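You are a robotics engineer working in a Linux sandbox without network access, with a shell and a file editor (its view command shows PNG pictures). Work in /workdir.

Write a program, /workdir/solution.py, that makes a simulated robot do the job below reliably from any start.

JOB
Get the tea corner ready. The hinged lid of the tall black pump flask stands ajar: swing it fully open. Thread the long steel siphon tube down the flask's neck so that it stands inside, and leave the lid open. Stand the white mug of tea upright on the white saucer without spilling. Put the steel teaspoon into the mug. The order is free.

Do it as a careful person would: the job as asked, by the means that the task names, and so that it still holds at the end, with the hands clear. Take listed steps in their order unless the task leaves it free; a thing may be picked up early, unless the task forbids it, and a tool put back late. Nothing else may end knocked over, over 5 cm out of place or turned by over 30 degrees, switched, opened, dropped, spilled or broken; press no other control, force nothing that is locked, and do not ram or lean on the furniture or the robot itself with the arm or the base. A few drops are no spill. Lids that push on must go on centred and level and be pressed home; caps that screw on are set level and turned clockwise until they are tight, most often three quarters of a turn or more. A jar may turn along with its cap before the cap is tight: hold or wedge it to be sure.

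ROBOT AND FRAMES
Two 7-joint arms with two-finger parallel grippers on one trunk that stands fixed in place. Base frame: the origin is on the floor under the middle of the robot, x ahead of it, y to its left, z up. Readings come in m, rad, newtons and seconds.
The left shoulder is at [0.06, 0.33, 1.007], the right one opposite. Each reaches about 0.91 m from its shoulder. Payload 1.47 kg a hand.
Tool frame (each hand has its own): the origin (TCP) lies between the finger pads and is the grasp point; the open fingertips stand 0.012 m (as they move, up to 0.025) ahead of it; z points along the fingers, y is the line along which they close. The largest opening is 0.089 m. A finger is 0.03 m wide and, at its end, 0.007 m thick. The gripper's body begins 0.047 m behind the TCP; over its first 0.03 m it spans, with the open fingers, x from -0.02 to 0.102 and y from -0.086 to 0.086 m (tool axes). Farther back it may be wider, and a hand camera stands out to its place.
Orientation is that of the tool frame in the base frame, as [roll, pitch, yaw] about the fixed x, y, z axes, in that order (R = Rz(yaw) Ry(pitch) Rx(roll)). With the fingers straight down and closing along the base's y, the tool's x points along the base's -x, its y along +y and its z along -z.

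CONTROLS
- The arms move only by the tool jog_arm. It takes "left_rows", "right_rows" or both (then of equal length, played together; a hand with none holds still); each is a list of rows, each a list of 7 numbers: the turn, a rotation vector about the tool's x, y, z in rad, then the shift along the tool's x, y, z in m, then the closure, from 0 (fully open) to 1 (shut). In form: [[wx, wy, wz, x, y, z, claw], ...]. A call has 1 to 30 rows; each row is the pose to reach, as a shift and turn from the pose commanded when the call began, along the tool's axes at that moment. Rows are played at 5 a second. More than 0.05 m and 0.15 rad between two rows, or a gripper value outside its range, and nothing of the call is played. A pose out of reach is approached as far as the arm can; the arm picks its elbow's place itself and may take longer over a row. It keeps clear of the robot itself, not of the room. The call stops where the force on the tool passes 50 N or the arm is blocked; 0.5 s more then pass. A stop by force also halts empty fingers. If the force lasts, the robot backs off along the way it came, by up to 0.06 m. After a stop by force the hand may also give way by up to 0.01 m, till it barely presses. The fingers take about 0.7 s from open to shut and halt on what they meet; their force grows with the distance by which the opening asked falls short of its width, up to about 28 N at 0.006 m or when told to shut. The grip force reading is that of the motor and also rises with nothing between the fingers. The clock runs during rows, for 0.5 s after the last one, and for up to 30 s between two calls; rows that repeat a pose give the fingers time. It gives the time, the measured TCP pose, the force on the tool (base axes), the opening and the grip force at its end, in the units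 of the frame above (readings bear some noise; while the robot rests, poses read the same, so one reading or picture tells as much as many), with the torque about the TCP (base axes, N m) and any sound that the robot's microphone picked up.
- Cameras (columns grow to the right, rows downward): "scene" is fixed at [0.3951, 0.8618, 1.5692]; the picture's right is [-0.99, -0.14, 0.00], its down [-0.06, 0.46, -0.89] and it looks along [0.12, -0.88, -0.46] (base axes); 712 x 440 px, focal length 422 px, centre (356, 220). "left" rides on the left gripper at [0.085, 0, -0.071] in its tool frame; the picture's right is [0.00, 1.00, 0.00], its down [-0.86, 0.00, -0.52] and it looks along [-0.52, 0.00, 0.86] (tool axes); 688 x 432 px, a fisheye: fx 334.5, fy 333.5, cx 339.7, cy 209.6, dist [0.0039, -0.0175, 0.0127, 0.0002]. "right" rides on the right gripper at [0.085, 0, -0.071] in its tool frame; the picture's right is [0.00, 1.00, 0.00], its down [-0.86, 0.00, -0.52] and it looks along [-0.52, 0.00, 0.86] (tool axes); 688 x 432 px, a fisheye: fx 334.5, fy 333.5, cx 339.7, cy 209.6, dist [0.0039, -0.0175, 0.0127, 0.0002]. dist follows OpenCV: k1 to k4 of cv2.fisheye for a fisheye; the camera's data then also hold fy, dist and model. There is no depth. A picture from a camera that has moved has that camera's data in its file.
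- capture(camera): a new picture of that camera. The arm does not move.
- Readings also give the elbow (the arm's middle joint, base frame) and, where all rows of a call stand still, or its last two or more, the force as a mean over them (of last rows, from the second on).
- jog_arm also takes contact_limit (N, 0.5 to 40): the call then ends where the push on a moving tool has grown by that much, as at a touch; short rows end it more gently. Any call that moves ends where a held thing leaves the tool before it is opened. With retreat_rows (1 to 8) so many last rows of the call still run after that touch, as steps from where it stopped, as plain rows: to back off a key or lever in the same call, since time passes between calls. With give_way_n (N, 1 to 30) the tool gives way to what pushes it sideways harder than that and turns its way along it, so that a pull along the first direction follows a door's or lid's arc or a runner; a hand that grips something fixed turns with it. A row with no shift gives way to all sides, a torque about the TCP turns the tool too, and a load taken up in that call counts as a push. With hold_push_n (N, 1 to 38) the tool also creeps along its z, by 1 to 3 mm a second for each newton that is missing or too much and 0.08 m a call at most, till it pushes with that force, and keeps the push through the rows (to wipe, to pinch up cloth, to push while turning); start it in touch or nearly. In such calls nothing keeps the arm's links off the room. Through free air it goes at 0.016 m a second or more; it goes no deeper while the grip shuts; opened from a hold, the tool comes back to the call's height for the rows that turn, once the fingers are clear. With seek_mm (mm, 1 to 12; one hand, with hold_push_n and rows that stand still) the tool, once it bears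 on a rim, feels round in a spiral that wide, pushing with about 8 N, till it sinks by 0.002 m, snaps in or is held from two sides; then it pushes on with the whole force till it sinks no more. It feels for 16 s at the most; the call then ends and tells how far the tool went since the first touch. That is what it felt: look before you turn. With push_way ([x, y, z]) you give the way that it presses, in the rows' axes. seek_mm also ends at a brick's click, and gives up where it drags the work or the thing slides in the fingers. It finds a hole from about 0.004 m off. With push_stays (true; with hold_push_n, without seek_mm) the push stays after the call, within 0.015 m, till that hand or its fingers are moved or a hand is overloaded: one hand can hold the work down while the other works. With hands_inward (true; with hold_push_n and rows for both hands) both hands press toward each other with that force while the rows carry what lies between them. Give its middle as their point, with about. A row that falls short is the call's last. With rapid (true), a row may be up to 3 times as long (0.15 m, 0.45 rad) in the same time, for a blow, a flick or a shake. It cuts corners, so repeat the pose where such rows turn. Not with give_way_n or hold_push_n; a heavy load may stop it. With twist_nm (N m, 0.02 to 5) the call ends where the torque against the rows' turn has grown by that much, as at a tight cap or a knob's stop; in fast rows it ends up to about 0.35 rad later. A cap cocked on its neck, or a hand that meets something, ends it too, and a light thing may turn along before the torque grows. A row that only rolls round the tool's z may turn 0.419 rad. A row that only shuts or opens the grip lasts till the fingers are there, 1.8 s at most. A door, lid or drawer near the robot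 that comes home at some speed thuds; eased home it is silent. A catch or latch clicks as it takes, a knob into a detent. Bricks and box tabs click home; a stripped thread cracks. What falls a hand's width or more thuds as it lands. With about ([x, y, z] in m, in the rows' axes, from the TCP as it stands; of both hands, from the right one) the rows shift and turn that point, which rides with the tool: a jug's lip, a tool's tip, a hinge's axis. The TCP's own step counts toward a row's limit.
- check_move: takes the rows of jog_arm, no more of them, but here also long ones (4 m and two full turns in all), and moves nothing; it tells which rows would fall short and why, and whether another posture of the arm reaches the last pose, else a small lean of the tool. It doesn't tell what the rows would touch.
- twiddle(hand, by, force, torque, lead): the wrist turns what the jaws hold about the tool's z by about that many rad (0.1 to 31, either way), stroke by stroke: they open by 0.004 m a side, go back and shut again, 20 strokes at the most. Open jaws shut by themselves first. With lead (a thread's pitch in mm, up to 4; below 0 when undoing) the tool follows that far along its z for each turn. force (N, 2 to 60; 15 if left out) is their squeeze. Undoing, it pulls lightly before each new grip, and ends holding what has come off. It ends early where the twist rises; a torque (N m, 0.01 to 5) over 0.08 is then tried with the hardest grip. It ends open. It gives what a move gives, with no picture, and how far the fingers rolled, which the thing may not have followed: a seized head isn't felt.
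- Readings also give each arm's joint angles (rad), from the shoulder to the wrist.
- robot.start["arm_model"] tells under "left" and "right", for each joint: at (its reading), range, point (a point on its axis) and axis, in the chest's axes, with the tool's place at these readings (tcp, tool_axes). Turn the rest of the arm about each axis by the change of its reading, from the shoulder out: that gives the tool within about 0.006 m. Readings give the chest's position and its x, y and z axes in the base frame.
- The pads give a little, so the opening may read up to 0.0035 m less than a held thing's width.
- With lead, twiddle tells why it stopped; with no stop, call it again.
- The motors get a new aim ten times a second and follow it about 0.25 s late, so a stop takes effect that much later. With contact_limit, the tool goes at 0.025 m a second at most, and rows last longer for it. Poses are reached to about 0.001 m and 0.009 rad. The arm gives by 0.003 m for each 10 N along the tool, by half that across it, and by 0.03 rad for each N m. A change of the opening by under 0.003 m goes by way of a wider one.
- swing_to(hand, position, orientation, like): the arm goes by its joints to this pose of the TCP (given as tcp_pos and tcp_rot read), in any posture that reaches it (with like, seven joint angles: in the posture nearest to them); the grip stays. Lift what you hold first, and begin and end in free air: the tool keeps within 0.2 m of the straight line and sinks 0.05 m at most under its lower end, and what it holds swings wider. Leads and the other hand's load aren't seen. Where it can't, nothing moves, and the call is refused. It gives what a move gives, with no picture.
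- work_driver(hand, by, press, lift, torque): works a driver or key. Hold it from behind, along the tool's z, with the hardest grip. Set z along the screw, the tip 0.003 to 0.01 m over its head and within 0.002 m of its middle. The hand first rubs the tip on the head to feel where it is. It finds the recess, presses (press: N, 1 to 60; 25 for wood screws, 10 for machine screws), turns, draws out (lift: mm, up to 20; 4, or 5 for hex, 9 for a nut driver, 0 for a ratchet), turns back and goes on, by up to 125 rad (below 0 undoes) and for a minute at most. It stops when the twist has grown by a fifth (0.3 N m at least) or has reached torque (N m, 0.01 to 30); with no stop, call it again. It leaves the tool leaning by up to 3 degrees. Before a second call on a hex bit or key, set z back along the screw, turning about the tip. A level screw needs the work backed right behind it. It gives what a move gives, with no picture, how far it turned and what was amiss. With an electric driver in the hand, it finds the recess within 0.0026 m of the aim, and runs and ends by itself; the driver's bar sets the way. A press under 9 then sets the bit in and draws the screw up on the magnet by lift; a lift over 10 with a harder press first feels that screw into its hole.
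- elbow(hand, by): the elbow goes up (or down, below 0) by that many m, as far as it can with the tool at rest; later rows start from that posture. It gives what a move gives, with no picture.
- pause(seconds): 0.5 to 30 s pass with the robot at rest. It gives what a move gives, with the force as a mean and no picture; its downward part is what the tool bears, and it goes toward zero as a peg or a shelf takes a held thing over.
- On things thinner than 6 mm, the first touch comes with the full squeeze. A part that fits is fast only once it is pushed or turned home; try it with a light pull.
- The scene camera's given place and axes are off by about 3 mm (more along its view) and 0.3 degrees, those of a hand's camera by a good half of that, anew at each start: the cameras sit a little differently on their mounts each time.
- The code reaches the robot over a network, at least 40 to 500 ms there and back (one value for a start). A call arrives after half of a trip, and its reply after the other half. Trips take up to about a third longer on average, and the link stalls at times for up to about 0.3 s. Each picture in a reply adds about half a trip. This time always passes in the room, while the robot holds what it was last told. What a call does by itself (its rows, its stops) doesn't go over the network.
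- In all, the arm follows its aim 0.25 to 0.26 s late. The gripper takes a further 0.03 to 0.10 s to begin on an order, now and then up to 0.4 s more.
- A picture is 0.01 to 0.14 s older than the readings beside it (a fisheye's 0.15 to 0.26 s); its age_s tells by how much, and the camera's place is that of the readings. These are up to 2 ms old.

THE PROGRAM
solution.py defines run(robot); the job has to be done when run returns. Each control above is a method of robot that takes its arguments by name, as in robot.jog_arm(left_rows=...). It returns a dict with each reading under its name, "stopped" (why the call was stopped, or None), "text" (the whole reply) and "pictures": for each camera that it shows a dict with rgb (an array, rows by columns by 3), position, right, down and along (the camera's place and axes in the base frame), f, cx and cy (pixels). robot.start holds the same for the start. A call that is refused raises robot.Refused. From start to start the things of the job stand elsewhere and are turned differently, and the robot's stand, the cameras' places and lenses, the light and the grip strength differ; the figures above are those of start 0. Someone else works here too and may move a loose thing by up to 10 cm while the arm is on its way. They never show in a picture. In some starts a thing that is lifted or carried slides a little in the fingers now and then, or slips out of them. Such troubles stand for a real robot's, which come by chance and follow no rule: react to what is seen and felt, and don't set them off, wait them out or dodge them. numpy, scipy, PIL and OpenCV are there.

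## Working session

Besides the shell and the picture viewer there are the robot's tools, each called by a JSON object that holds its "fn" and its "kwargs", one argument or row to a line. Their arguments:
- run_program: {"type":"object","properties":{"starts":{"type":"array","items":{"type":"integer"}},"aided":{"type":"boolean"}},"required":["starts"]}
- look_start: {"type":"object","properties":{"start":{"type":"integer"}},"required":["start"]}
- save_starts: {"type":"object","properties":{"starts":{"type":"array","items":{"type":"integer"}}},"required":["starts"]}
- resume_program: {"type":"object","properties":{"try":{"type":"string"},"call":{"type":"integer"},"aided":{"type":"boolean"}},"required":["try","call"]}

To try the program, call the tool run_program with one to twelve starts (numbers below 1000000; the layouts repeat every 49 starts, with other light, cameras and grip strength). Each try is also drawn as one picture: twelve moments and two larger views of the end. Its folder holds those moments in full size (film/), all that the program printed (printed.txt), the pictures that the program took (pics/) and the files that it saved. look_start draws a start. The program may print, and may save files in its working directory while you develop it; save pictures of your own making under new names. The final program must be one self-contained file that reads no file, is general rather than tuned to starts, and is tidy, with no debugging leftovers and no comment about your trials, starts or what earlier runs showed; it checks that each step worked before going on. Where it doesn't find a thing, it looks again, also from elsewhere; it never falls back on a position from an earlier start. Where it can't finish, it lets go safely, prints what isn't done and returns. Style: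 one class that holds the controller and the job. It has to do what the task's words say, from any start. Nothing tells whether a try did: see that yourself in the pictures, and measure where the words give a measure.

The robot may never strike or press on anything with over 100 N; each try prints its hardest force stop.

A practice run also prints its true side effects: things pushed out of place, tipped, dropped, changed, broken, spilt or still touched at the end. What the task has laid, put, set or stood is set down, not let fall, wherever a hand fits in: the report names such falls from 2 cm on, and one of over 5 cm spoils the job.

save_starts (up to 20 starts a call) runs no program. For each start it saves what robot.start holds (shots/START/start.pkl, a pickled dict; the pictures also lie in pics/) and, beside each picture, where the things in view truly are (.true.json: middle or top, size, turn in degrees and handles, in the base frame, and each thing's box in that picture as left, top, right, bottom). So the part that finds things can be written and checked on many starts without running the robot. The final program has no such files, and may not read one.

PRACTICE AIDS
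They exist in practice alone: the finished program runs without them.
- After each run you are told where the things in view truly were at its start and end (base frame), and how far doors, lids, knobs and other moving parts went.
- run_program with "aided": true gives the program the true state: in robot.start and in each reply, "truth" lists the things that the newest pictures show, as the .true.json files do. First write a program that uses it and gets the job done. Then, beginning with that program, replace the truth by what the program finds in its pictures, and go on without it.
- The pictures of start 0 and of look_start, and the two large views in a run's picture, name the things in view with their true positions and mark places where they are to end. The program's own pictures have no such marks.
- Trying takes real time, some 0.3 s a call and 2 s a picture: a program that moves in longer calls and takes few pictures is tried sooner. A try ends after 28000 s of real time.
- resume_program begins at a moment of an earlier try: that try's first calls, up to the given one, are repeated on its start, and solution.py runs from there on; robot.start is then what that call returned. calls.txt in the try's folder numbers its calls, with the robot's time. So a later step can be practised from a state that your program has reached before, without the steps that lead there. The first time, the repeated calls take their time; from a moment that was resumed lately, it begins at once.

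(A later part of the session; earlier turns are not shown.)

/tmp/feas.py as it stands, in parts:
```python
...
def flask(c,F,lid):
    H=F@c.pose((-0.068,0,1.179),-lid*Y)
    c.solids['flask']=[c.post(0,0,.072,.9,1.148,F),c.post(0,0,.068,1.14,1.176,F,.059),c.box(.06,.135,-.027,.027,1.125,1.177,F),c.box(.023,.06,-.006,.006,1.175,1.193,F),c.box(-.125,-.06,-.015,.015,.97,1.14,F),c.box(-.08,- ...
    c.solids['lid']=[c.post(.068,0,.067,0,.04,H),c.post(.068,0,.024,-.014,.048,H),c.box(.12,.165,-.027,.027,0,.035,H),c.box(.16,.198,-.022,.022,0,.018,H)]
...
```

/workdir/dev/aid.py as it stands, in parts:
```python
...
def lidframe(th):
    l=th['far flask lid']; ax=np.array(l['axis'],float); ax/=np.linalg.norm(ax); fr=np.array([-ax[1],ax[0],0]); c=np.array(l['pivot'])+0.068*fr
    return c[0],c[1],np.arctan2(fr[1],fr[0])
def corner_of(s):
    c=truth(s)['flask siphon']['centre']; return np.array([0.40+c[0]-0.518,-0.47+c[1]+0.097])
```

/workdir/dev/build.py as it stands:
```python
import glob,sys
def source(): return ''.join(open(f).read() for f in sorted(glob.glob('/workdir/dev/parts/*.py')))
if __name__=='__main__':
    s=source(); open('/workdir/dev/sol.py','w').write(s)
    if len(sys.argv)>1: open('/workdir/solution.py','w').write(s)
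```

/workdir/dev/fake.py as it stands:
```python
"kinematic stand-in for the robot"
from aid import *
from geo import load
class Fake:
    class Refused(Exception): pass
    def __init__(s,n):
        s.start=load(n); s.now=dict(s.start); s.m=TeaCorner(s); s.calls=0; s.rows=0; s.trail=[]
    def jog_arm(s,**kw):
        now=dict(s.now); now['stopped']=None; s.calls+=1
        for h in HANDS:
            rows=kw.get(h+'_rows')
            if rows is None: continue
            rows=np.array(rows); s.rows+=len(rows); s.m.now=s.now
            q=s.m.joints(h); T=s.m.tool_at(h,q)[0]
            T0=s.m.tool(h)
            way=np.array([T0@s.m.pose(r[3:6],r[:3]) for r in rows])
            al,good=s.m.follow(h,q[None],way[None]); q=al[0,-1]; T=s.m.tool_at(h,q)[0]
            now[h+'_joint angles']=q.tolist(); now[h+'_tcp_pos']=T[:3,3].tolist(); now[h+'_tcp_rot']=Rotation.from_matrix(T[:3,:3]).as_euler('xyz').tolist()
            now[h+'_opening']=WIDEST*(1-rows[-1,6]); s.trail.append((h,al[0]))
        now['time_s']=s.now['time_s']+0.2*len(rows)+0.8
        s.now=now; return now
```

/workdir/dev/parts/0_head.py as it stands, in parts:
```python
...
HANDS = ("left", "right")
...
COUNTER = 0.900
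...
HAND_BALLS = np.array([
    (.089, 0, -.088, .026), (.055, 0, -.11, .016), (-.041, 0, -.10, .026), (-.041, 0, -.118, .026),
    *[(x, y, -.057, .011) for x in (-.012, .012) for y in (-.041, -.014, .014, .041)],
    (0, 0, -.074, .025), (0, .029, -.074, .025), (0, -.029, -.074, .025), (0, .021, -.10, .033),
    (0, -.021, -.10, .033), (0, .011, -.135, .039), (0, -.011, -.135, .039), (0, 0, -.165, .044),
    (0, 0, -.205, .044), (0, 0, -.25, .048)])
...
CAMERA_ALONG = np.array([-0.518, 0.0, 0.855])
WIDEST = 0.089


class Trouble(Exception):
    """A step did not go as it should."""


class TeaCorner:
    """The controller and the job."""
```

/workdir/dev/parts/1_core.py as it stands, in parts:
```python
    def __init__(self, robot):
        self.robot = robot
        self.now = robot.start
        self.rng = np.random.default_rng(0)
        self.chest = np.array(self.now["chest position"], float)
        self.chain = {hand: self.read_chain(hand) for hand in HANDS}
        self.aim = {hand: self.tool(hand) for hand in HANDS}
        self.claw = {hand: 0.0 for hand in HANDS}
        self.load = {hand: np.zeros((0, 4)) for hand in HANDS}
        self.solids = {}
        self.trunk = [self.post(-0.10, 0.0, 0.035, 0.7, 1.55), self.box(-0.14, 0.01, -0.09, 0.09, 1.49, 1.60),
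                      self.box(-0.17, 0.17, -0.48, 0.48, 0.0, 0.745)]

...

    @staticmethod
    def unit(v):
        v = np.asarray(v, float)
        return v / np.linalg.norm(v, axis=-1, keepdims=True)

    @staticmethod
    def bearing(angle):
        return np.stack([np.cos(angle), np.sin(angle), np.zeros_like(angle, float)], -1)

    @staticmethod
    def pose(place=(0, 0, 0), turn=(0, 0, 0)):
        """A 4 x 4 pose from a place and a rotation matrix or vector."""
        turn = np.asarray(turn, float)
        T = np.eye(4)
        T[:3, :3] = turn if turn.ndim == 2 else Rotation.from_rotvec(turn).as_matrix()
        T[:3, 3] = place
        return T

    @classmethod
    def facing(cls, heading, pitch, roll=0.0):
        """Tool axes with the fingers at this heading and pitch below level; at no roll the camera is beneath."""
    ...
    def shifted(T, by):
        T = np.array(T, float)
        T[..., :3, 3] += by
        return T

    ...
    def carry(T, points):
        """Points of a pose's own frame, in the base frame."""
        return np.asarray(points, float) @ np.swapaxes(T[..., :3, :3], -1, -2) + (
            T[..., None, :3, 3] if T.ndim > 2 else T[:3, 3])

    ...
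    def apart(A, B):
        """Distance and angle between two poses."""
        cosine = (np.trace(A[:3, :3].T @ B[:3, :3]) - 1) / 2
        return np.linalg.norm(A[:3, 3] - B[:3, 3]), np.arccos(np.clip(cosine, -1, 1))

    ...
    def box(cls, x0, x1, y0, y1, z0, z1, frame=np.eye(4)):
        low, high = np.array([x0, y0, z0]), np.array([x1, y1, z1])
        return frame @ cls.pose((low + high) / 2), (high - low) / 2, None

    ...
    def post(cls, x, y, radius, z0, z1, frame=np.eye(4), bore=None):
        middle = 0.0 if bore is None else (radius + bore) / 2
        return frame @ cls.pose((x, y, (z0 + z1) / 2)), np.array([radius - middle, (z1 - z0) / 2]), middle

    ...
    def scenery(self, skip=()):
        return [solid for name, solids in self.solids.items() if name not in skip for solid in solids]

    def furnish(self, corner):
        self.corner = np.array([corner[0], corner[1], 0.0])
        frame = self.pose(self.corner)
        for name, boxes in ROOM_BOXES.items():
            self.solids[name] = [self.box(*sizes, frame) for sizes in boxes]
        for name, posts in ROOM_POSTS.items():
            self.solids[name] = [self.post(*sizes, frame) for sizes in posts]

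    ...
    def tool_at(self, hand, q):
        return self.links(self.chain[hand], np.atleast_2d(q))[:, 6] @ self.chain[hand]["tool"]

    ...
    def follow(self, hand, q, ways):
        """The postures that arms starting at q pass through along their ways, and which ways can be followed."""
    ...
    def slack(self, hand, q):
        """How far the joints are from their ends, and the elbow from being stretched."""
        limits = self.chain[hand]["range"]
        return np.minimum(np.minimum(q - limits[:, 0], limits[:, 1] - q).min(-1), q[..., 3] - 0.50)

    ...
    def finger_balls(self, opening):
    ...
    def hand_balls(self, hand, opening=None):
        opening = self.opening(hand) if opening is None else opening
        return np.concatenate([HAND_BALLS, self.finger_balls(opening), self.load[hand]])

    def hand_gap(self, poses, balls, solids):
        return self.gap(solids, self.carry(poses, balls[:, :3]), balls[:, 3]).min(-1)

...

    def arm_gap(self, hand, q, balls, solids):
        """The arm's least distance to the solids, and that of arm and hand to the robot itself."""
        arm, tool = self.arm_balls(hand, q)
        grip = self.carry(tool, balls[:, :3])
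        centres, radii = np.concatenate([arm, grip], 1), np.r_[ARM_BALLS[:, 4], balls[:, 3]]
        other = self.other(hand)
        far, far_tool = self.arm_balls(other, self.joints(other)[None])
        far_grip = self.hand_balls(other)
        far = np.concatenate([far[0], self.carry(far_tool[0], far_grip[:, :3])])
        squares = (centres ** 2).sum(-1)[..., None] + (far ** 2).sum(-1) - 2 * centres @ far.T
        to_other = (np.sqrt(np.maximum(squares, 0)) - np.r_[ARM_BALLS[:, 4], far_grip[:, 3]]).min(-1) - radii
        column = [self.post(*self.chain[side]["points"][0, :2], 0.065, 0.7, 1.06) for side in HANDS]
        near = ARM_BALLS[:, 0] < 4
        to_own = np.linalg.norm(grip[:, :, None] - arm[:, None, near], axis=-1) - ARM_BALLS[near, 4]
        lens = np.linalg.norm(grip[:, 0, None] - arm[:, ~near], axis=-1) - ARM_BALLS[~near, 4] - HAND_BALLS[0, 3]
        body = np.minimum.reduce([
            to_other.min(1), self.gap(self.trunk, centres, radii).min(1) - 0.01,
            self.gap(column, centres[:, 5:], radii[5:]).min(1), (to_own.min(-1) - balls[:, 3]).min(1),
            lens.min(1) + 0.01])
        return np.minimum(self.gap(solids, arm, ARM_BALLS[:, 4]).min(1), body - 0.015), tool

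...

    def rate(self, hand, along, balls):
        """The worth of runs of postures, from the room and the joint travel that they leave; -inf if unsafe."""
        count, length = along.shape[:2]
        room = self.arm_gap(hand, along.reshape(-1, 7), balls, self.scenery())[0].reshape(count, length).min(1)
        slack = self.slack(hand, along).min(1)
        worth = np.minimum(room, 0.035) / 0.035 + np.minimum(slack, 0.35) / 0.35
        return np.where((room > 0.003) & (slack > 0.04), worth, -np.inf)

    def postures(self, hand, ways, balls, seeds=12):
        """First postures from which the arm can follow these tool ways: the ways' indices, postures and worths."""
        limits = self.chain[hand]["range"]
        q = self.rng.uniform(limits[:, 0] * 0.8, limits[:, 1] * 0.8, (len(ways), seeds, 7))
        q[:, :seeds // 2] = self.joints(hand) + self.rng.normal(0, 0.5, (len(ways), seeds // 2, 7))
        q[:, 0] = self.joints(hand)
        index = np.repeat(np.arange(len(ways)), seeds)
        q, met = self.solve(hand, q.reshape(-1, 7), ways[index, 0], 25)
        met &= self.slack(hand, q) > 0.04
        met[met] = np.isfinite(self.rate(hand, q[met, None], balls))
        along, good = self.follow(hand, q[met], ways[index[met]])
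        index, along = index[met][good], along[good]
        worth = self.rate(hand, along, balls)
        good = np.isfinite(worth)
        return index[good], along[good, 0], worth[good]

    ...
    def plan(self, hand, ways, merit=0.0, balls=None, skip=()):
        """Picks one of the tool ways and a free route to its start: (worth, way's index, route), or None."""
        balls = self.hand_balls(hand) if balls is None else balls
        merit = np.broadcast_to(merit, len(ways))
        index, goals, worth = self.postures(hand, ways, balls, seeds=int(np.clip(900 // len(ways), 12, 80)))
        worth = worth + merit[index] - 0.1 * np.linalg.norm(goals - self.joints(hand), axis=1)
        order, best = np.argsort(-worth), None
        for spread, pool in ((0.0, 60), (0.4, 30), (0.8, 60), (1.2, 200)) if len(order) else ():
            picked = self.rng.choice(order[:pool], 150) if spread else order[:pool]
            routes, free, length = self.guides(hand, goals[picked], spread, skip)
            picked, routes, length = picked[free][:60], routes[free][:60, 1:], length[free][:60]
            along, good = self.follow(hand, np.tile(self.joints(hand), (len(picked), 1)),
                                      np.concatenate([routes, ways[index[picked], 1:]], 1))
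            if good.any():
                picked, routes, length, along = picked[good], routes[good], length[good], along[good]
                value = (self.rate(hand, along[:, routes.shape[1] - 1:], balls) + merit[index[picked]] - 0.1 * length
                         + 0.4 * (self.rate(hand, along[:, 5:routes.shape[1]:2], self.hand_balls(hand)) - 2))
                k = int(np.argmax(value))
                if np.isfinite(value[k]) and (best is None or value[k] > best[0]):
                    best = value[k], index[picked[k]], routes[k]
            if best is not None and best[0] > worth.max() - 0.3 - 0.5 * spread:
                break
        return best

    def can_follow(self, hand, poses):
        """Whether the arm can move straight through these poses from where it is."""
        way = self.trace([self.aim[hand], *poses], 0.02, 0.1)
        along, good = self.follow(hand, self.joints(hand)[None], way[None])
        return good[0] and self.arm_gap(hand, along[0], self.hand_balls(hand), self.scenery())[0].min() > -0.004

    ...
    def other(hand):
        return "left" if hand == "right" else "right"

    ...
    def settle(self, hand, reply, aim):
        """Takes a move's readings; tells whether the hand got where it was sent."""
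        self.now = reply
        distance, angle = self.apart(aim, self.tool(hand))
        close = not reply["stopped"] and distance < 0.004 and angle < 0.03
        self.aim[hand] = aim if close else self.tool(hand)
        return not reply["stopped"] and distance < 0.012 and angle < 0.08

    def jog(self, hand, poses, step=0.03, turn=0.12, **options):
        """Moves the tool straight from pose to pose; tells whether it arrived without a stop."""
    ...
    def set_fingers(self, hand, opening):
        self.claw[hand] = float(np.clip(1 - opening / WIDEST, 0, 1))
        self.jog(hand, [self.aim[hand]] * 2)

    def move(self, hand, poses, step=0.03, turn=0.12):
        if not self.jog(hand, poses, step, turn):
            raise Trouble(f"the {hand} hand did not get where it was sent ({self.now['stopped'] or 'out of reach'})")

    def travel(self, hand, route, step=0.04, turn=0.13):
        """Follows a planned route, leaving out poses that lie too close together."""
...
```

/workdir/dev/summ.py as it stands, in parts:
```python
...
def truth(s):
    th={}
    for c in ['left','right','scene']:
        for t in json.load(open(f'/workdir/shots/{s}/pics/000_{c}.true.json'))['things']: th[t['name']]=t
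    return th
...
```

```bash
cd /workdir
python3 - <<'E'
p='/workdir/dev/parts/0_head.py'; s=open(p).read()
s=s.replace('''WIDEST = 0.089
''','''WIDEST = 0.089

# The flask, in a frame on the floor under its axis with x toward the spout; the lid, in a frame on its hinge.
FLASK_POSTS = [(0, 0, .072, COUNTER, 1.148)]
FLASK_BOXES = [(.06, .135, -.027, .027, 1.125, 1.177), (.023, .06, -.006, .006, 1.175, 1.193),
               (-.125, -.06, -.015, .015, .97, 1.14), (-.08, -.056, -.02, .02, 1.14, 1.187)]
LID_POSTS = [(.068, 0, .067, 0, .04), (.068, 0, .024, -.014, .048)]
LID_BOXES = [(.12, .165, -.027, .027, .005, .035), (.16, .198, -.022, .022, .005, .02)]
HINGE = np.array([-0.068, 0.0, 1.179])
LID_OPEN = np.radians(95)
NECK = 1.150

# The siphon, in a frame on its flange with z from the tip to the head: (z, radius) of balls that enclose it.
SIPHON_BALLS = np.array([(0, 0, z, r) for z, r in [(.016, .02), (-.006, .026), (-.02, .017)]]
                        + [(0, 0, z, .007) for z in np.linspace(-.04, -.205, 10)])
SIPHON_LENGTH, SIPHON_WIDTH, SIPHON_SEAT = 0.2105, 0.047, 0.016
MUG_RADIUS, MUG_HEIGHT = 0.0385, 0.089
SAUCER_RADIUS, SAUCER_HEIGHT, SAUCER_FLOOR = 0.081, 0.021, 0.006
SPOON_LENGTH = 0.140
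''')
open(p,'w').write(s)
p='/workdir/dev/parts/1_core.py'; s=open(p).read()
a=s.index('    @staticmethod\n    def pose('); b=s.index('    @staticmethod\n    def shifted')
s=s[:a]+'''    @staticmethod
    def pose(place=(0, 0, 0), axes=np.eye(3)):
        """4 x 4 poses from places and rotation matrices."""
        place = np.asarray(place, float)
        T = np.zeros(np.broadcast_shapes(place.shape[:-1], axes.shape[:-2]) + (4, 4))
        T[..., :3, :3], T[..., :3, 3], T[..., 3, 3] = axes, place, 1
        return T

    @staticmethod
    def spin(axis, angle):
        """Rotation matrices about unit axes."""
        turn = np.asarray(angle, float)[..., None] * axis
        return Rotation.from_rotvec(turn.reshape(-1, 3)).as_matrix().reshape(turn.shape + (3,))

    @classmethod
    def facing(cls, heading, pitch, roll=0.0):
        """Tool axes with the fingers at this heading and pitch below level; at no roll the camera is beneath."""
        return cls.spin(Z, heading) @ cls.spin(Y, np.asarray(pitch) + np.pi / 2) @ cls.spin(Z, roll)

'''+s[b:]
s=s.replace('''    def arm_gap(self, hand, q, balls, solids):''','''    def arm_gap(self, hand, q, balls, solids, alone=False):''')
s=s.replace('to_other.min(1), self','to_other.min(1) + alone, self')
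s=s.replace('def rate(self, hand, along, balls):','def rate(self, hand, along, balls, alone=False):')
s=s.replace('''        room = self.arm_gap(hand, along.reshape(-1, 7), balls, self.scenery())[0].reshape(count, length).min(1)
''','''        room = self.arm_gap(hand, along.reshape(-1, 7), balls, self.scenery(), alone).reshape(count, length).min(1)
''')
s=s.replace("body - 0.015), tool","body - 0.015)").replace("self.scenery())[0].min() > -0.004","self.scenery()).min() > -0.004")
s=s.replace('def postures(self, hand, ways, balls, seeds=12):','def postures(self, hand, ways, balls, alone=False):')
s=s.replace('''        limits = self.chain[hand]["range"]
        q = self.rng.uniform''','''        limits, seeds = self.chain[hand]["range"], int(np.clip(900 // max(len(ways), 1), 8, 80))
        q = self.rng.uniform''')
s=s.replace('q[met, None], balls))','q[met, None], balls, alone))').replace('worth = self.rate(hand, along, balls)','worth = self.rate(hand, along, balls, alone)')
s=s.replace('self.postures(hand, ways, balls, seeds=int(np.clip(900 // len(ways), 12, 80)))','self.postures(hand, ways, balls)')
s=s.replace('''        self.solids = {}
''','''        self.solids = {}
        self.resting = {hand: True for hand in HANDS}
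''')
s=s.replace('''        self.now = reply
''','''        self.now = reply
        self.resting[hand] = False
''')
s+='''
    def prospects(self, hand, ways, balls):
        """Each way's worth for this hand if the other arm makes room; -inf where it cannot follow."""
        index, _, worth = self.postures(hand, ways, balls, alone=True)
        best = np.full(len(ways), -np.inf)
        np.maximum.at(best, index, worth)
        return best

    def approach(self, ways, merit, opening, purpose, hands=HANDS):
        """Brings the better placed hand to the start of one of the ways; gives the hand and the way's index."""
        merit = np.broadcast_to(merit, len(ways))
        if len(hands) > 1 and len(ways):
            worth = {hand: np.max(self.prospects(hand, ways, self.hand_balls(hand, opening)) + merit)
                     - 0.3 * self.resting[hand] for hand in hands}
            hands = sorted((hand for hand in hands if np.isfinite(worth[hand])), key=lambda hand: -worth[hand])
        for hand in hands if len(ways) else ():
            self.rest(self.other(hand))
            if opening is not None:
                self.set_fingers(hand, opening)
            found = self.plan(hand, ways, merit) or self.plan(hand, ways, merit)
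            if found:
                self.travel(hand, found[2])
                return hand, found[1]
        raise Trouble(f"no safe way found {purpose}")

    def rest(self, hand):
        """Parks a hand in front of its shoulder, off the counter."""
        if self.resting[hand]:
            return
        side = 1 if hand == "left" else -1
        poses = np.array([self.pose((ahead, 0.33 * side, 1.23), self.facing(heading, np.pi / 2))
                          for ahead in (0.27, 0.31) for heading in np.arange(8) * np.pi / 4])
        poses = poses[self.hand_gap(poses, self.hand_balls(hand), self.scenery()) > 0.02]
        found = self.plan(hand, poses[:, None]) or self.plan(hand, poses[:, None])
        if found:
            self.travel(hand, found[2])
            self.resting[hand] = True
'''
s=s.replace('''        self.claw[hand] = float(np.clip(1 - opening / WIDEST, 0, 1))
        self.jog(hand, [self.aim[hand]] * 2)
''','''        claw = float(np.clip(1 - opening / WIDEST, 0, 1))
        if claw != self.claw[hand]:
            self.claw[hand] = claw
            self.jog(hand, [self.aim[hand]] * 2)
''')
open(p,'w').write(s)
E
cat > dev/parts/3_job.py <<'E'

    # ---------------------------------------------------------------- where the things are

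    def hinge(self, angle):
        return self.flask @ self.pose(HINGE, self.spin(-Y, angle))

    def lid_solids(self, frame=np.eye(4)):
        return [self.post(*sizes, frame) for sizes in LID_POSTS] + [self.box(*sizes, frame) for sizes in LID_BOXES]

    def note_flask(self, x, y, front, lid):
        self.flask, self.lid = self.pose((x, y, 0), self.spin(Z, front)), lid
        self.solids["flask"] = ([self.post(*sizes, self.flask) for sizes in FLASK_POSTS]
                                + [self.box(*sizes, self.flask) for sizes in FLASK_BOXES]
                                + [self.post(0, 0, 0.068, 1.14, 1.176, self.flask, bore=0.059)])
        self.solids["lid"] = self.lid_solids(self.hinge(lid))

    def note_siphon(self, frame):
        self.siphon = frame
        self.solids["siphon"] = [self.post(0, 0, 0.024, -0.025, 0.027, frame),
                                 self.post(0, 0, 0.005, -SIPHON_LENGTH, 0, frame)]

    def note_mug(self, x, y, handle, foot):
        self.mug = self.pose((x, y, foot), self.spin(Z, handle))
        self.solids["mug"] = [self.post(0, 0, MUG_RADIUS, 0, MUG_HEIGHT, self.mug),
                              self.box(0.03, 0.079, -0.009, 0.009, 0.015, 0.085, self.mug)]

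    def note_saucer(self, x, y):
        self.saucer = np.array([x, y, COUNTER + SAUCER_FLOOR])
        self.solids["saucer"] = [self.post(x, y, SAUCER_RADIUS, COUNTER, COUNTER + SAUCER_HEIGHT)]

    def note_spoon(self, x, y, bowl):
        self.spoon = self.pose((x, y, COUNTER), self.spin(Z, bowl))
        self.solids["spoon"] = [self.box(-0.07, 0.07, -0.014, 0.014, 0, 0.014, self.spoon)]

    # ---------------------------------------------------------------- the lid

    def lid_strokes(self, count=4000):
        """Ways in which the shut fingers slip under the lid's beak and carry it up and over, and their merits."""
        rand = self.rng.uniform
        angles = np.linspace(self.lid, LID_OPEN + 0.015, 7)
        hinges, fingers, lid = self.hinge(angles), self.finger_balls(0.0), self.lid_solids()
        pads = fingers[fingers[:, 3] < 0.01]
        axes = self.facing(rand(-np.pi, np.pi, count), rand(-0.5, 0.7, count), rand(-np.pi, np.pi, count))
        axes = self.spin(-self.flask[:3, 1], rand(0, 1, (count, 1)) * (angles - angles.mean())) @ axes[:, None]
        axes = np.swapaxes(hinges[:, :3, :3], 1, 2) @ axes
        axes = axes[axes[..., 2, 2].min(1) > -0.1]
        own = self.pose((0.172, 0, -0.04) - 0.014 * axes[..., 2], axes)
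        for _ in range(5):
            own[..., 2, 3] += np.minimum(self.hand_gap(own, pads, lid[-2:]), 0.04)
        rest = np.concatenate([HAND_BALLS, fingers[fingers[:, 3] >= 0.01]])
        own = own[self.hand_gap(own, rest, lid).min(1) > 0.008]
        under, after = self.shifted(own[:, :1], -0.02 * Z), self.shifted(own[:, -1:], -0.035 * Z)
        before = under @ self.pose(-0.045 * Z)
        ways = np.concatenate([hinges[0] @ before, hinges[0] @ under, hinges @ own, hinges[-1] @ after], 1)
        room = self.hand_gap(ways, self.hand_balls("left", 0.0), self.scenery(["lid"])).min(1)
        turning = np.linalg.norm(ways[:, 2, :3, :3] - ways[:, -2, :3, :3], axis=(1, 2))
        merit = np.minimum(room, 0.035) / 0.035 - 0.2 * turning
        best = [k for k in np.argsort(-merit) if room[k] > 0.012][:400]
        return ways[best], merit[best]

    def push_lid(self):
        ways, merit = self.lid_strokes()
        planned = self.flask
        self.solids["swing"] = self.lid_solids(self.hinge(LID_OPEN))
        try:
            hand, index = self.approach(ways, merit, 0.0, "to the lid")
        finally:
            del self.solids["swing"]
        self.check_flask(hand)
        way = self.follow_shift(planned, self.flask, ways[index], "flask")
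        self.move(hand, way[:2], step=0.015)
        try:
            if not self.jog(hand, way[2:-1], step=0.005, turn=0.05, contact_limit=8):
                raise Trouble("the lid or the hand met something")
        finally:
            self.move(hand, [self.shifted(self.aim[hand], way[-1, :3, 3] - way[-2, :3, 3])], step=0.012)
        self.solids["lid"] += self.lid_solids(self.hinge(LID_OPEN))

    def follow_shift(self, planned, seen, way, name):
        """The way moved along with a thing that is seen close to where the way was planned for."""
        distance, angle = self.apart(planned, seen)
        if distance > 0.012 or angle > 0.15:
            raise Trouble(f"the {name} is no longer where it was")
        return seen @ np.linalg.inv(planned) @ way

    def open_lid(self):
        self.find_flask()
        if self.lid < LID_OPEN - 0.05:
            self.push_lid()
            self.find_flask()
        if self.lid < LID_OPEN - 0.05:
            raise Trouble(f"the lid stands at {np.degrees(self.lid):.0f} degrees")

    # ---------------------------------------------------------------- the siphon

    def siphon_grips(self):
        """Tool poses in the siphon's frame: across its flange, at several slants, the camera on either side."""
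        slant, roll = np.meshgrid(np.radians([12, 20, 28, 36, 44]), [0, np.pi])
        axes = self.facing(0.0, slant.ravel(), roll.ravel())
        return self.pose(0.003 * Z - 0.013 * axes[..., 2], axes)

    def threaded(self, rise, lean, heading):
        """Poses of the siphon this far short of its seat, with the tube through the middle of the neck."""
        tilt = np.linalg.norm(lean, axis=-1) + 1e-9
        axes = self.spin(np.cross(Z, lean) / tilt[..., None], tilt)
        place = self.carry(self.flask, (0, 0, NECK - 0.008)) + axes[..., 2] * (SIPHON_SEAT + 0.008 + rise)[..., None]
        return self.pose(place, axes @ self.spin(Z, heading))

    @staticmethod
    def most_lean(rise):
        """How far the siphon can lean this far short of its seat before its tip or its plug touches."""
        return np.interp(rise, [0.008, 0.016, 0.045, 0.08, 0.11], [0.0, 0.25, 0.30, 0.40, 0.55])

    def threading_room(self, frames, grips, balls):
        """The hand's spare room round the flask and in the kitchen, less what each needs, for siphon poses."""
        tools = frames @ grips
        return np.minimum.reduce([
            self.hand_gap(tools, balls, self.scenery(["flask", "lid", "siphon"])) - 0.010,
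            self.hand_gap(tools, balls, self.solids["lid"]) - 0.002,
            self.hand_gap(tools, balls, self.solids["flask"]) + 0.001,
            self.hand_gap(frames, SIPHON_BALLS[3:], self.solids["lid"] + self.solids["flask"][1:]) + 0.002])

    def threadings(self, grips, rise, count=6000):
        """Ways of the siphon into the neck that end this far short of its seat: their grips, poses and merits."""
        rand, balls = self.rng.uniform, np.concatenate([HAND_BALLS, self.finger_balls(SIPHON_WIDTH + 0.004)])

        def leans(n):
            return self.bearing(rand(-np.pi, np.pi, n)) * np.minimum(1, rand(0, 1.3, (n, 1)))

        grip, heading, lean = self.rng.integers(len(grips), size=count), rand(-np.pi, np.pi, count), leans(count)
        last = self.threaded(np.full(count, rise), lean * self.most_lean(rise), heading)
        fit = np.flatnonzero(self.threading_room(last, grips[grip], balls) > 0)
        if not len(fit):
            return fit, np.zeros((0, 1, 4, 4)), np.zeros(0)
        fit = self.rng.choice(fit, count // 4)
        grip, heading, lean = grip[fit], heading[fit, None], lean[fit, None]
        rises = np.array([r for r in (0.215, 0.18, 0.145, 0.11, 0.08, 0.06, 0.045, 0.03, 0.016, 0.008) if r > rise] + [rise])
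        part = np.interp(rises, [rise + 0.03, 0.18], [0, 1])
        lean = (lean + part[:, None] * (leans(len(fit))[:, None] - lean)) * self.most_lean(rises)[:, None]
        frames = self.threaded(rises + 0 * heading, lean, heading + part * rand(-0.5, 0.5, heading.shape))
        room = self.threading_room(frames, grips[grip, None], balls)
        merit = (np.minimum(room[:, :-2].min(1), 0.015) / 0.015 + np.minimum(room[:, -2:].min(1), 0.006) / 0.012
                 - np.linalg.norm(lean[:, [0, -1]], axis=-1) @ (0.7, 1.0))
        best = [k for k in np.argsort(-merit) if room[k].min() > 0][:250]
        return grip[best], frames[best], merit[best]

    def choose_siphon_grip(self):
        """The hand that can lower the siphon farthest, its ways to pick it up, and their merits."""
        grips = self.siphon_grips()
        picks = self.siphon @ grips
        picks = np.stack([self.shifted(picks, 0.07 * Z), picks], 1)
        balls = np.concatenate([HAND_BALLS, self.finger_balls(0.075)])
        free = self.hand_gap(picks, balls, self.scenery(["counter", "siphon", "spoon"])).min(1) > 0.008
        can_pick = {hand: free & np.isfinite(self.prospects(hand, picks, balls)) for hand in HANDS}
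        balls = np.concatenate([HAND_BALLS, self.finger_balls(SIPHON_WIDTH)])
        for rise in RISES:
            grip, frames, merit = self.threadings(grips, rise)
            best = {hand: np.full(len(grips), -np.inf) for hand in HANDS}
            for hand in HANDS if len(grip) else ():
                worth = self.prospects(hand, frames @ grips[grip, None], balls) + merit
                np.maximum.at(best[hand], grip, np.where(can_pick[hand][grip], worth, -np.inf))
            hand = max(HANDS, key=lambda hand: best[hand].max())
            if best[hand].max() > 1.2:
                usable = np.isfinite(best[hand])
                return hand, picks[usable], best[hand][usable], rise
        raise Trouble("no safe way found to take the siphon to the flask")
E
sed -i 's/^MUG_RADIUS, MUG/RISES = (0.0, 0.008, 0.016, 0.03, 0.045, 0.06, 0.08, 0.11)\nMUG_RADIUS, MUG/' dev/parts/0_head.py
cat >> dev/aid.py <<'E'
def siphon_frame(t):
    "frame on the flange, z to the head, x down (truth yaw is not the tube's direction; assumes head toward -y)"
    z=np.array([0,-np.sin(np.radians(84)),np.cos(np.radians(84))]); x=np.array([0,-z[2],z[1]])
    return TeaCorner.pose(np.array(t['centre'])+0.092*z,np.stack([x,np.cross(z,x),z],1))
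def know(c,th,lid=None):
    if 'far flask lid' in th: x,y,a=lidframe(th); c.note_flask(x,y,a,np.radians(th['far flask lid']['now']) if lid is None else lid)
    if 'flask siphon' in th and th['flask siphon']['tilt']>70: c.note_siphon(siphon_frame(th['flask siphon']))
    if 'mug' in th:
        m=th['mug']; a=np.radians(m['yaw']); c.note_mug(m['centre'][0]-0.0195*np.cos(a),m['centre'][1]-0.0195*np.sin(a),a,m['foot_top_z'][0])
    if 'saucer' in th: c.note_saucer(*th['saucer']['centre'][:2])
    if 'teaspoon' in th and th['teaspoon']['tilt']<15: c.note_spoon(*th['teaspoon']['centre'][:2],np.radians(th['teaspoon']['yaw']))
E
cat > /tmp/t1.py <<'E'
import sys; sys.path.insert(0,'/workdir/dev')
from fake import *
class O(TeaCorner):
    def check_flask(s,h): pass
for s in [int(a) for a in sys.argv[1:]] or range(49):
    f=Fake(s); c=O(f); c.furnish(corner_of(s)); th=truth(s); know(c,th); t0=time.time(); line='%2d %4d '%(s,np.degrees(lidframe(th)[2]))
    try:
        c.push_lid(); line+='lid %s rows %d %.0fs '%(f.trail[-1][0],f.rows,time.time()-t0)
    except Trouble as e: line+=str(e)
    know(c,th,LID_OPEN); t0=time.time()
    try:
        h,p,w,r=c.choose_siphon_grip(); line+='| %s n%d w%.2f rise %.3f %.0fs'%(h,len(p),w.max(),r,time.time()-t0)
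    except Trouble as e: line+=str(e)
    print(line,flush=True)
E
python3 dev/build.py; (python3 /tmp/t1.py $(seq 0 24) > /tmp/o1 2>&1 &  python3 /tmp/t1.py $(seq 25 48) > /tmp/o2 2>&1; wait); cat /tmp/o1 /tmp/o2
```

```text
Traceback (most recent call last):
  File "/tmp/t1.py", line 8, in <module>
    c.push_lid(); line+='lid %s rows %d %.0fs '%(f.trail[-1][0],f.rows,time.time()-t0)
    ~~~~~~~~~~^^
  File "/workdir/dev/sol.py", line 528, in push_lid
    hand, index = self.approach(ways, merit, 0.0, "to the lid")
                  ~~~~~~~~~~~~~^^^^^^^^^^^^^^^^^^^^^^^^^^^^^^^^
  File "/workdir/dev/sol.py", line 444, in approach
    self.set_fingers(hand, opening)
    ~~~~~~~~~~~~~~~~^^^^^^^^^^^^^^^
  File "/workdir/dev/sol.py", line 411, in set_fingers
    self.jog(hand, [self.aim[hand]] * 2)
    ~~~~~~~~^^^^^^^^^^^^^^^^^^^^^^^^^^^^
  File "/workdir/dev/sol.py", line 403, in jog
    if not self.settle(hand, self.robot.jog_arm(**{hand + "_rows": rows.tolist()}, **options), part[-1]):
                             ~~~~~~~~~~~~~~~~~~^^^^^^^^^^^^^^^^^^^^^^^^^^^^^^^^^^^^^^^^^^^^^^
  File "/workdir/dev/fake.py", line 17, in jog_arm
    al,good=s.m.follow(h,q[None],way[None]); q=al[0,-1]; T=s.m.tool_at(h,q)[0]
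            ~~~~~~~~~~^^^^^^^^^^^^^^^^^^^^^
  File "/workdir/dev/sol.py", line 243, in follow
    after, met = self.solve(hand, q, ways[:, k], 5)
                 ~~~~~~~~~~^^^^^^^^^^^^^^^^^^^^^^^^
  File "/workdir/dev/sol.py", line 227, in solve
    turn = Rotation.from_matrix(goals[:, :3, :3] @ np.swapaxes(tool[:, :3, :3], 1, 2)).as_rotvec()
           ~~~~~~~~~~~~~~~~~~~~^^^^^^^^^^^^^^^^^^^^^^^^^^^^^^^^^^^^^^^^^^^^^^^^^^^^^^^
  File "scipy/spatial/transform/_rotation.pyx", line 1143, in scipy.spatial.transform._rotation.Rotation.from_matrix
ValueError: Non-positive determinant (left-handed or null coordinate frame) in rotation matrix 0: [[-0.  0. -0.]
 [ 0. -0.  0.]
 [-0.  0. -0.]].
Traceback (most recent call last):
  File "/tmp/t1.py", line 8, in <module>
    c.push_lid(); line+='lid %s rows %d %.0fs '%(f.trail[-1][0],f.rows,time.time()-t0)
    ~~~~~~~~~~^^
  File "/workdir/dev/sol.py", line 528, in push_lid
    hand, index = self.approach(ways, merit, 0.0, "to the lid")
                  ~~~~~~~~~~~~~^^^^^^^^^^^^^^^^^^^^^^^^^^^^^^^^
  File "/workdir/dev/sol.py", line 444, in approach
    self.set_fingers(hand, opening)
    ~~~~~~~~~~~~~~~~^^^^^^^^^^^^^^^
  File "/workdir/dev/sol.py", line 411, in set_fingers
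    self.jog(hand, [self.aim[hand]] * 2)
    ~~~~~~~~^^^^^^^^^^^^^^^^^^^^^^^^^^^^
  File "/workdir/dev/sol.py", line 403, in jog
    if not self.settle(hand, self.robot.jog_arm(**{hand + "_rows": rows.tolist()}, **options), part[-1]):
                             ~~~~~~~~~~~~~~~~~~^^^^^^^^^^^^^^^^^^^^^^^^^^^^^^^^^^^^^^^^^^^^^^
  File "/workdir/dev/fake.py", line 17, in jog_arm
    al,good=s.m.follow(h,q[None],way[None]); q=al[0,-1]; T=s.m.tool_at(h,q)[0]
            ~~~~~~~~~~^^^^^^^^^^^^^^^^^^^^^
  File "/workdir/dev/sol.py", line 243, in follow
    after, met = self.solve(hand, q, ways[:, k], 5)
                 ~~~~~~~~~~^^^^^^^^^^^^^^^^^^^^^^^^
  File "/workdir/dev/sol.py", line 227, in solve
    turn = Rotation.from_matrix(goals[:, :3, :3] @ np.swapaxes(tool[:, :3, :3], 1, 2)).as_rotvec()
           ~~~~~~~~~~~~~~~~~~~~^^^^^^^^^^^^^^^^^^^^^^^^^^^^^^^^^^^^^^^^^^^^^^^^^^^^^^^
  File "scipy/spatial/transform/_rotation.pyx", line 1143, in scipy.spatial.transform._rotation.Rotation.from_matrix
ValueError: Non-positive determinant (left-handed or null coordinate frame) in rotation matrix 0: [[-0.  0. -0.]
 [ 0. -0.  0.]
 [-0.  0. -0.]].
```

```bash
cd /workdir && sed -i 's/s.m.pose(r\[3:6\],r\[:3\])/s.m.pose(r[3:6],Rotation.from_rotvec(r[:3]).as_matrix())/' dev/fake.py && export OMP_NUM_THREADS=1 OPENBLAS_NUM_THREADS=1 && (python3 /tmp/t1.py $(seq 0 24) > /tmp/o1 2>&1 &  python3 /tmp/t1.py $(seq 25 48) > /tmp/o2 2>&1; wait); cat /tmp/o1 /tmp/o2 | cut -c1-150 | tail -52
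```

```text
 0   81 lid right rows 93 6s no safe way found to take the siphon to the flask
 1  -91 lid right rows 71 3s | right n2 w1.84 rise 0.016 4s
 2   24 no safe way found to the lid| right n2 w2.59 rise 0.045 8s
 3  -70 no safe way found to the lid| right n2 w2.20 rise 0.030 5s
 4   41 lid right rows 99 4s | right n1 w1.98 rise 0.030 8s
 5    3 no safe way found to the lid| left n1 w2.56 rise 0.045 9s
Traceback (most recent call last):
  File "/tmp/t1.py", line 8, in <module>
    c.push_lid(); line+='lid %s rows %d %.0fs '%(f.trail[-1][0],f.rows,time.time()-t0)
    ~~~~~~~~~~^^
  File "/workdir/dev/sol.py", line 528, in push_lid
    hand, index = self.approach(ways, merit, 0.0, "to the lid")
                  ~~~~~~~~~~~~~^^^^^^^^^^^^^^^^^^^^^^^^^^^^^^^^
  File "/workdir/dev/sol.py", line 444, in approach
    self.set_fingers(hand, opening)
    ~~~~~~~~~~~~~~~~^^^^^^^^^^^^^^^
  File "/workdir/dev/sol.py", line 411, in set_fingers
    self.jog(hand, [self.aim[hand]] * 2)
    ~~~~~~~~^^^^^^^^^^^^^^^^^^^^^^^^^^^^
  File "/workdir/dev/sol.py", line 403, in jog
    if not self.settle(hand, self.robot.jog_arm(**{hand + "_rows": rows.tolist()}, **options), part[-1]):
                             ~~~~~~~~~~~~~~~~~~^^^^^^^^^^^^^^^^^^^^^^^^^^^^^^^^^^^^^^^^^^^^^^
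  File "/workdir/dev/fake.py", line 20, in jog_arm
    now['time_s']=s.now['time_s']+0.2*len(rows)+0.8
                                      ~~~^^^^^^
TypeError: object of type 'NoneType' has no len()
Traceback (most recent call last):
  File "/tmp/t1.py", line 8, in <module>
    c.push_lid(); line+='lid %s rows %d %.0fs '%(f.trail[-1][0],f.rows,time.time()-t0)
    ~~~~~~~~~~^^
  File "/workdir/dev/sol.py", line 528, in push_lid
    hand, index = self.approach(ways, merit, 0.0, "to the lid")
                  ~~~~~~~~~~~~~^^^^^^^^^^^^^^^^^^^^^^^^^^^^^^^^
  File "/workdir/dev/sol.py", line 444, in approach
    self.set_fingers(hand, opening)
    ~~~~~~~~~~~~~~~~^^^^^^^^^^^^^^^
  File "/workdir/dev/sol.py", line 411, in set_fingers
    self.jog(hand, [self.aim[hand]] * 2)
    ~~~~~~~~^^^^^^^^^^^^^^^^^^^^^^^^^^^^
  File "/workdir/dev/sol.py", line 403, in jog
    if not self.settle(hand, self.robot.jog_arm(**{hand + "_rows": rows.tolist()}, **options), part[-1]):
                             ~~~~~~~~~~~~~~~~~~^^^^^^^^^^^^^^^^^^^^^^^^^^^^^^^^^^^^^^^^^^^^^^
  File "/workdir/dev/fake.py", line 20, in jog_arm
    now['time_s']=s.now['time_s']+0.2*len(rows)+0.8
                                      ~~~^^^^^^
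TypeError: object of type 'NoneType' has no len()
```

```bash
cd /workdir && sed -i 's/0.2\*len(rows)+0.8/0.2*len(kw.get("left_rows") or kw.get("right_rows"))+0.8/' dev/fake.py && cat > /tmp/t2.py <<'E'
import sys; sys.path.insert(0,'/workdir/dev')
from fake import *
f=Fake(0); c=TeaCorner(f); ch=c.chain['right']; print(ch['range'].T); print(ch['points']-ch['points'][0]); print(ch['tool'][:3,3]-ch['points'][0])
q=c.rng.uniform(ch['range'][:,0],ch['range'][:,1],(50000,7)); q=q[c.slack('right',q)>0.1]; T=c.tool_at('right',q)
for b in (0.2,0.25,0.27,0.29): print(b,np.percentile(np.linalg.norm(T[:,:3,3]-b*T[:,:3,2]-ch['points'][1],axis=1),[90,95,99,100]))
for s in (2,3,5):
    f=Fake(s); c=TeaCorner(f); c.furnish(corner_of(s)); th=truth(s); know(c,th)
    w,m=c.lid_strokes(); print(s,len(w),m[[0,-1]])
    c.solids["swing"] = c.lid_solids(c.hinge(LID_OPEN))
    for h in HANDS:
        p=c.prospects(h,w,c.hand_balls(h,0.0)); print(h,np.isfinite(p).sum(),p.max())
    hd=np.degrees(np.arctan2(w[:,2,1,2],w[:,2,0,2])); print(np.histogram(hd,np.arange(-180,181,30))[0])
E
python3 /tmp/t2.py
```

```text
[[-3.054 -2.025 -3.054 -0.052 -3.054 -1.658 -3.054]
 [ 3.054  2.059  3.054  3.159  3.054  3.107  3.054]]
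[[ 0.     0.     0.   ]
 [ 0.    -0.     0.   ]
 [ 0.    -0.     0.293]
 [ 0.052  0.     0.293]
 [-0.025 -0.     0.636]
 [-0.025 -0.     0.636]
 [-0.101 -0.     0.733]]
[-0.101 -0.     0.882]
0.2 [0.677 0.701 0.724 0.735]
0.25 [0.667 0.69  0.711 0.721]
0.27 [0.667 0.693 0.715 0.724]
0.29 [0.671 0.699 0.722 0.733]
2 38 [0.993 0.127]
left 0 -inf
right 0 -inf
[ 0  0 10 25  3  0  0  0  0  0  0  0]Traceback (most recent call last):
  File "/tmp/t2.py", line 8, in <module>
    w,m=c.lid_strokes(); print(s,len(w),m[[0,-1]])
                                        ~^^^^^^^^
IndexError: index 0 is out of bounds for axis 0 with size 0
```

```bash
cd /workdir && cat > /tmp/t2.py <<'E'
import sys; sys.path.insert(0,'/workdir/dev')
from fake import *
for s in (2,3,5):
    f=Fake(s); self=c=TeaCorner(f); c.furnish(corner_of(s)); th=truth(s); know(c,th); count=4000
    rand = self.rng.uniform
    angles = np.linspace(self.lid, LID_OPEN + 0.015, 7)
    hinges, fingers, lid = self.hinge(angles), self.finger_balls(0.0), self.lid_solids()
    pads = fingers[fingers[:, 3] < 0.01]
    axes = self.facing(rand(-np.pi, np.pi, count), rand(-0.5, 0.7, count), rand(-np.pi, np.pi, count))
    axes = self.spin(-self.flask[:3, 1], rand(0, 1, (count, 1)) * (angles - angles.mean())) @ axes[:, None]
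    axes = np.swapaxes(hinges[:, :3, :3], 1, 2) @ axes
    axes = axes[axes[..., 2, 2].min(1) > -0.1]; print(len(axes))
    own = self.pose((0.172, 0, -0.04) - 0.014 * axes[..., 2], axes)
    for _ in range(5):
        own[..., 2, 3] += np.minimum(self.hand_gap(own, pads, lid[-2:]), 0.04)
    rest = np.concatenate([HAND_BALLS, fingers[fingers[:, 3] >= 0.01]])
    own = own[self.hand_gap(own, rest, lid).min(1) > 0.008]; print(len(own))
    under, after = self.shifted(own[:, :1], -0.02 * Z), self.shifted(own[:, -1:], -0.035 * Z)
    before = under @ self.pose(-0.045 * Z)
    ways = np.concatenate([hinges[0] @ before, hinges[0] @ under, hinges @ own, hinges[-1] @ after], 1)
    for n in c.solids: print(n,(self.hand_gap(ways, self.hand_balls("left", 0.0), c.solids[n])>0.012).sum(0))
    hd=np.degrees(np.arctan2(ways[:,2,1,2],ways[:,2,0,2])); print(np.histogram(hd,np.arange(-180,181,30))[0])
E
python3 /tmp/t2.py | grep -E "^[0-9\[]|walls|cabinet|flask|bottles"
```

```text
1924
1415
walls [179 192 226 255 303 362 445 582 766 615]
cabinet [1415 1415 1415 1410 1353 1233 1104  973  872  862]
bottles [1113 1133 1162 1239 1332 1411 1415 1415 1415 1415]
flask [1239  903 1002 1190 1315 1387 1410 1415 1415 1415]
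[303 302 253 111   7   0   0   0   0  17 170 252]
1922
1444
walls [  0   0   4  12  19  52 147 410 742 431]
cabinet [1444 1444 1444 1443 1354 1212 1063  937  849  825]
bottles [1444 1444 1444 1444 1444 1444 1444 1444 1444 1444]
flask [1259  929 1045 1211 1350 1415 1433 1442 1444 1444]
[ 77   0   0   0   0   0  35 199 262 335 285 251]
1897
1445
walls [ 169  230  283  348  437  575  795 1146 1445 1151]
cabinet [1445 1445 1445 1442 1390 1312 1217 1125 1066 1054]
bottles [ 966 1042 1105 1175 1242 1323 1395 1435 1440 1440]
flask [1289  885 1012 1191 1333 1416 1441 1444 1444 1445]
[312 255 187  12   0   0   0   0   3 131 257 288]
```

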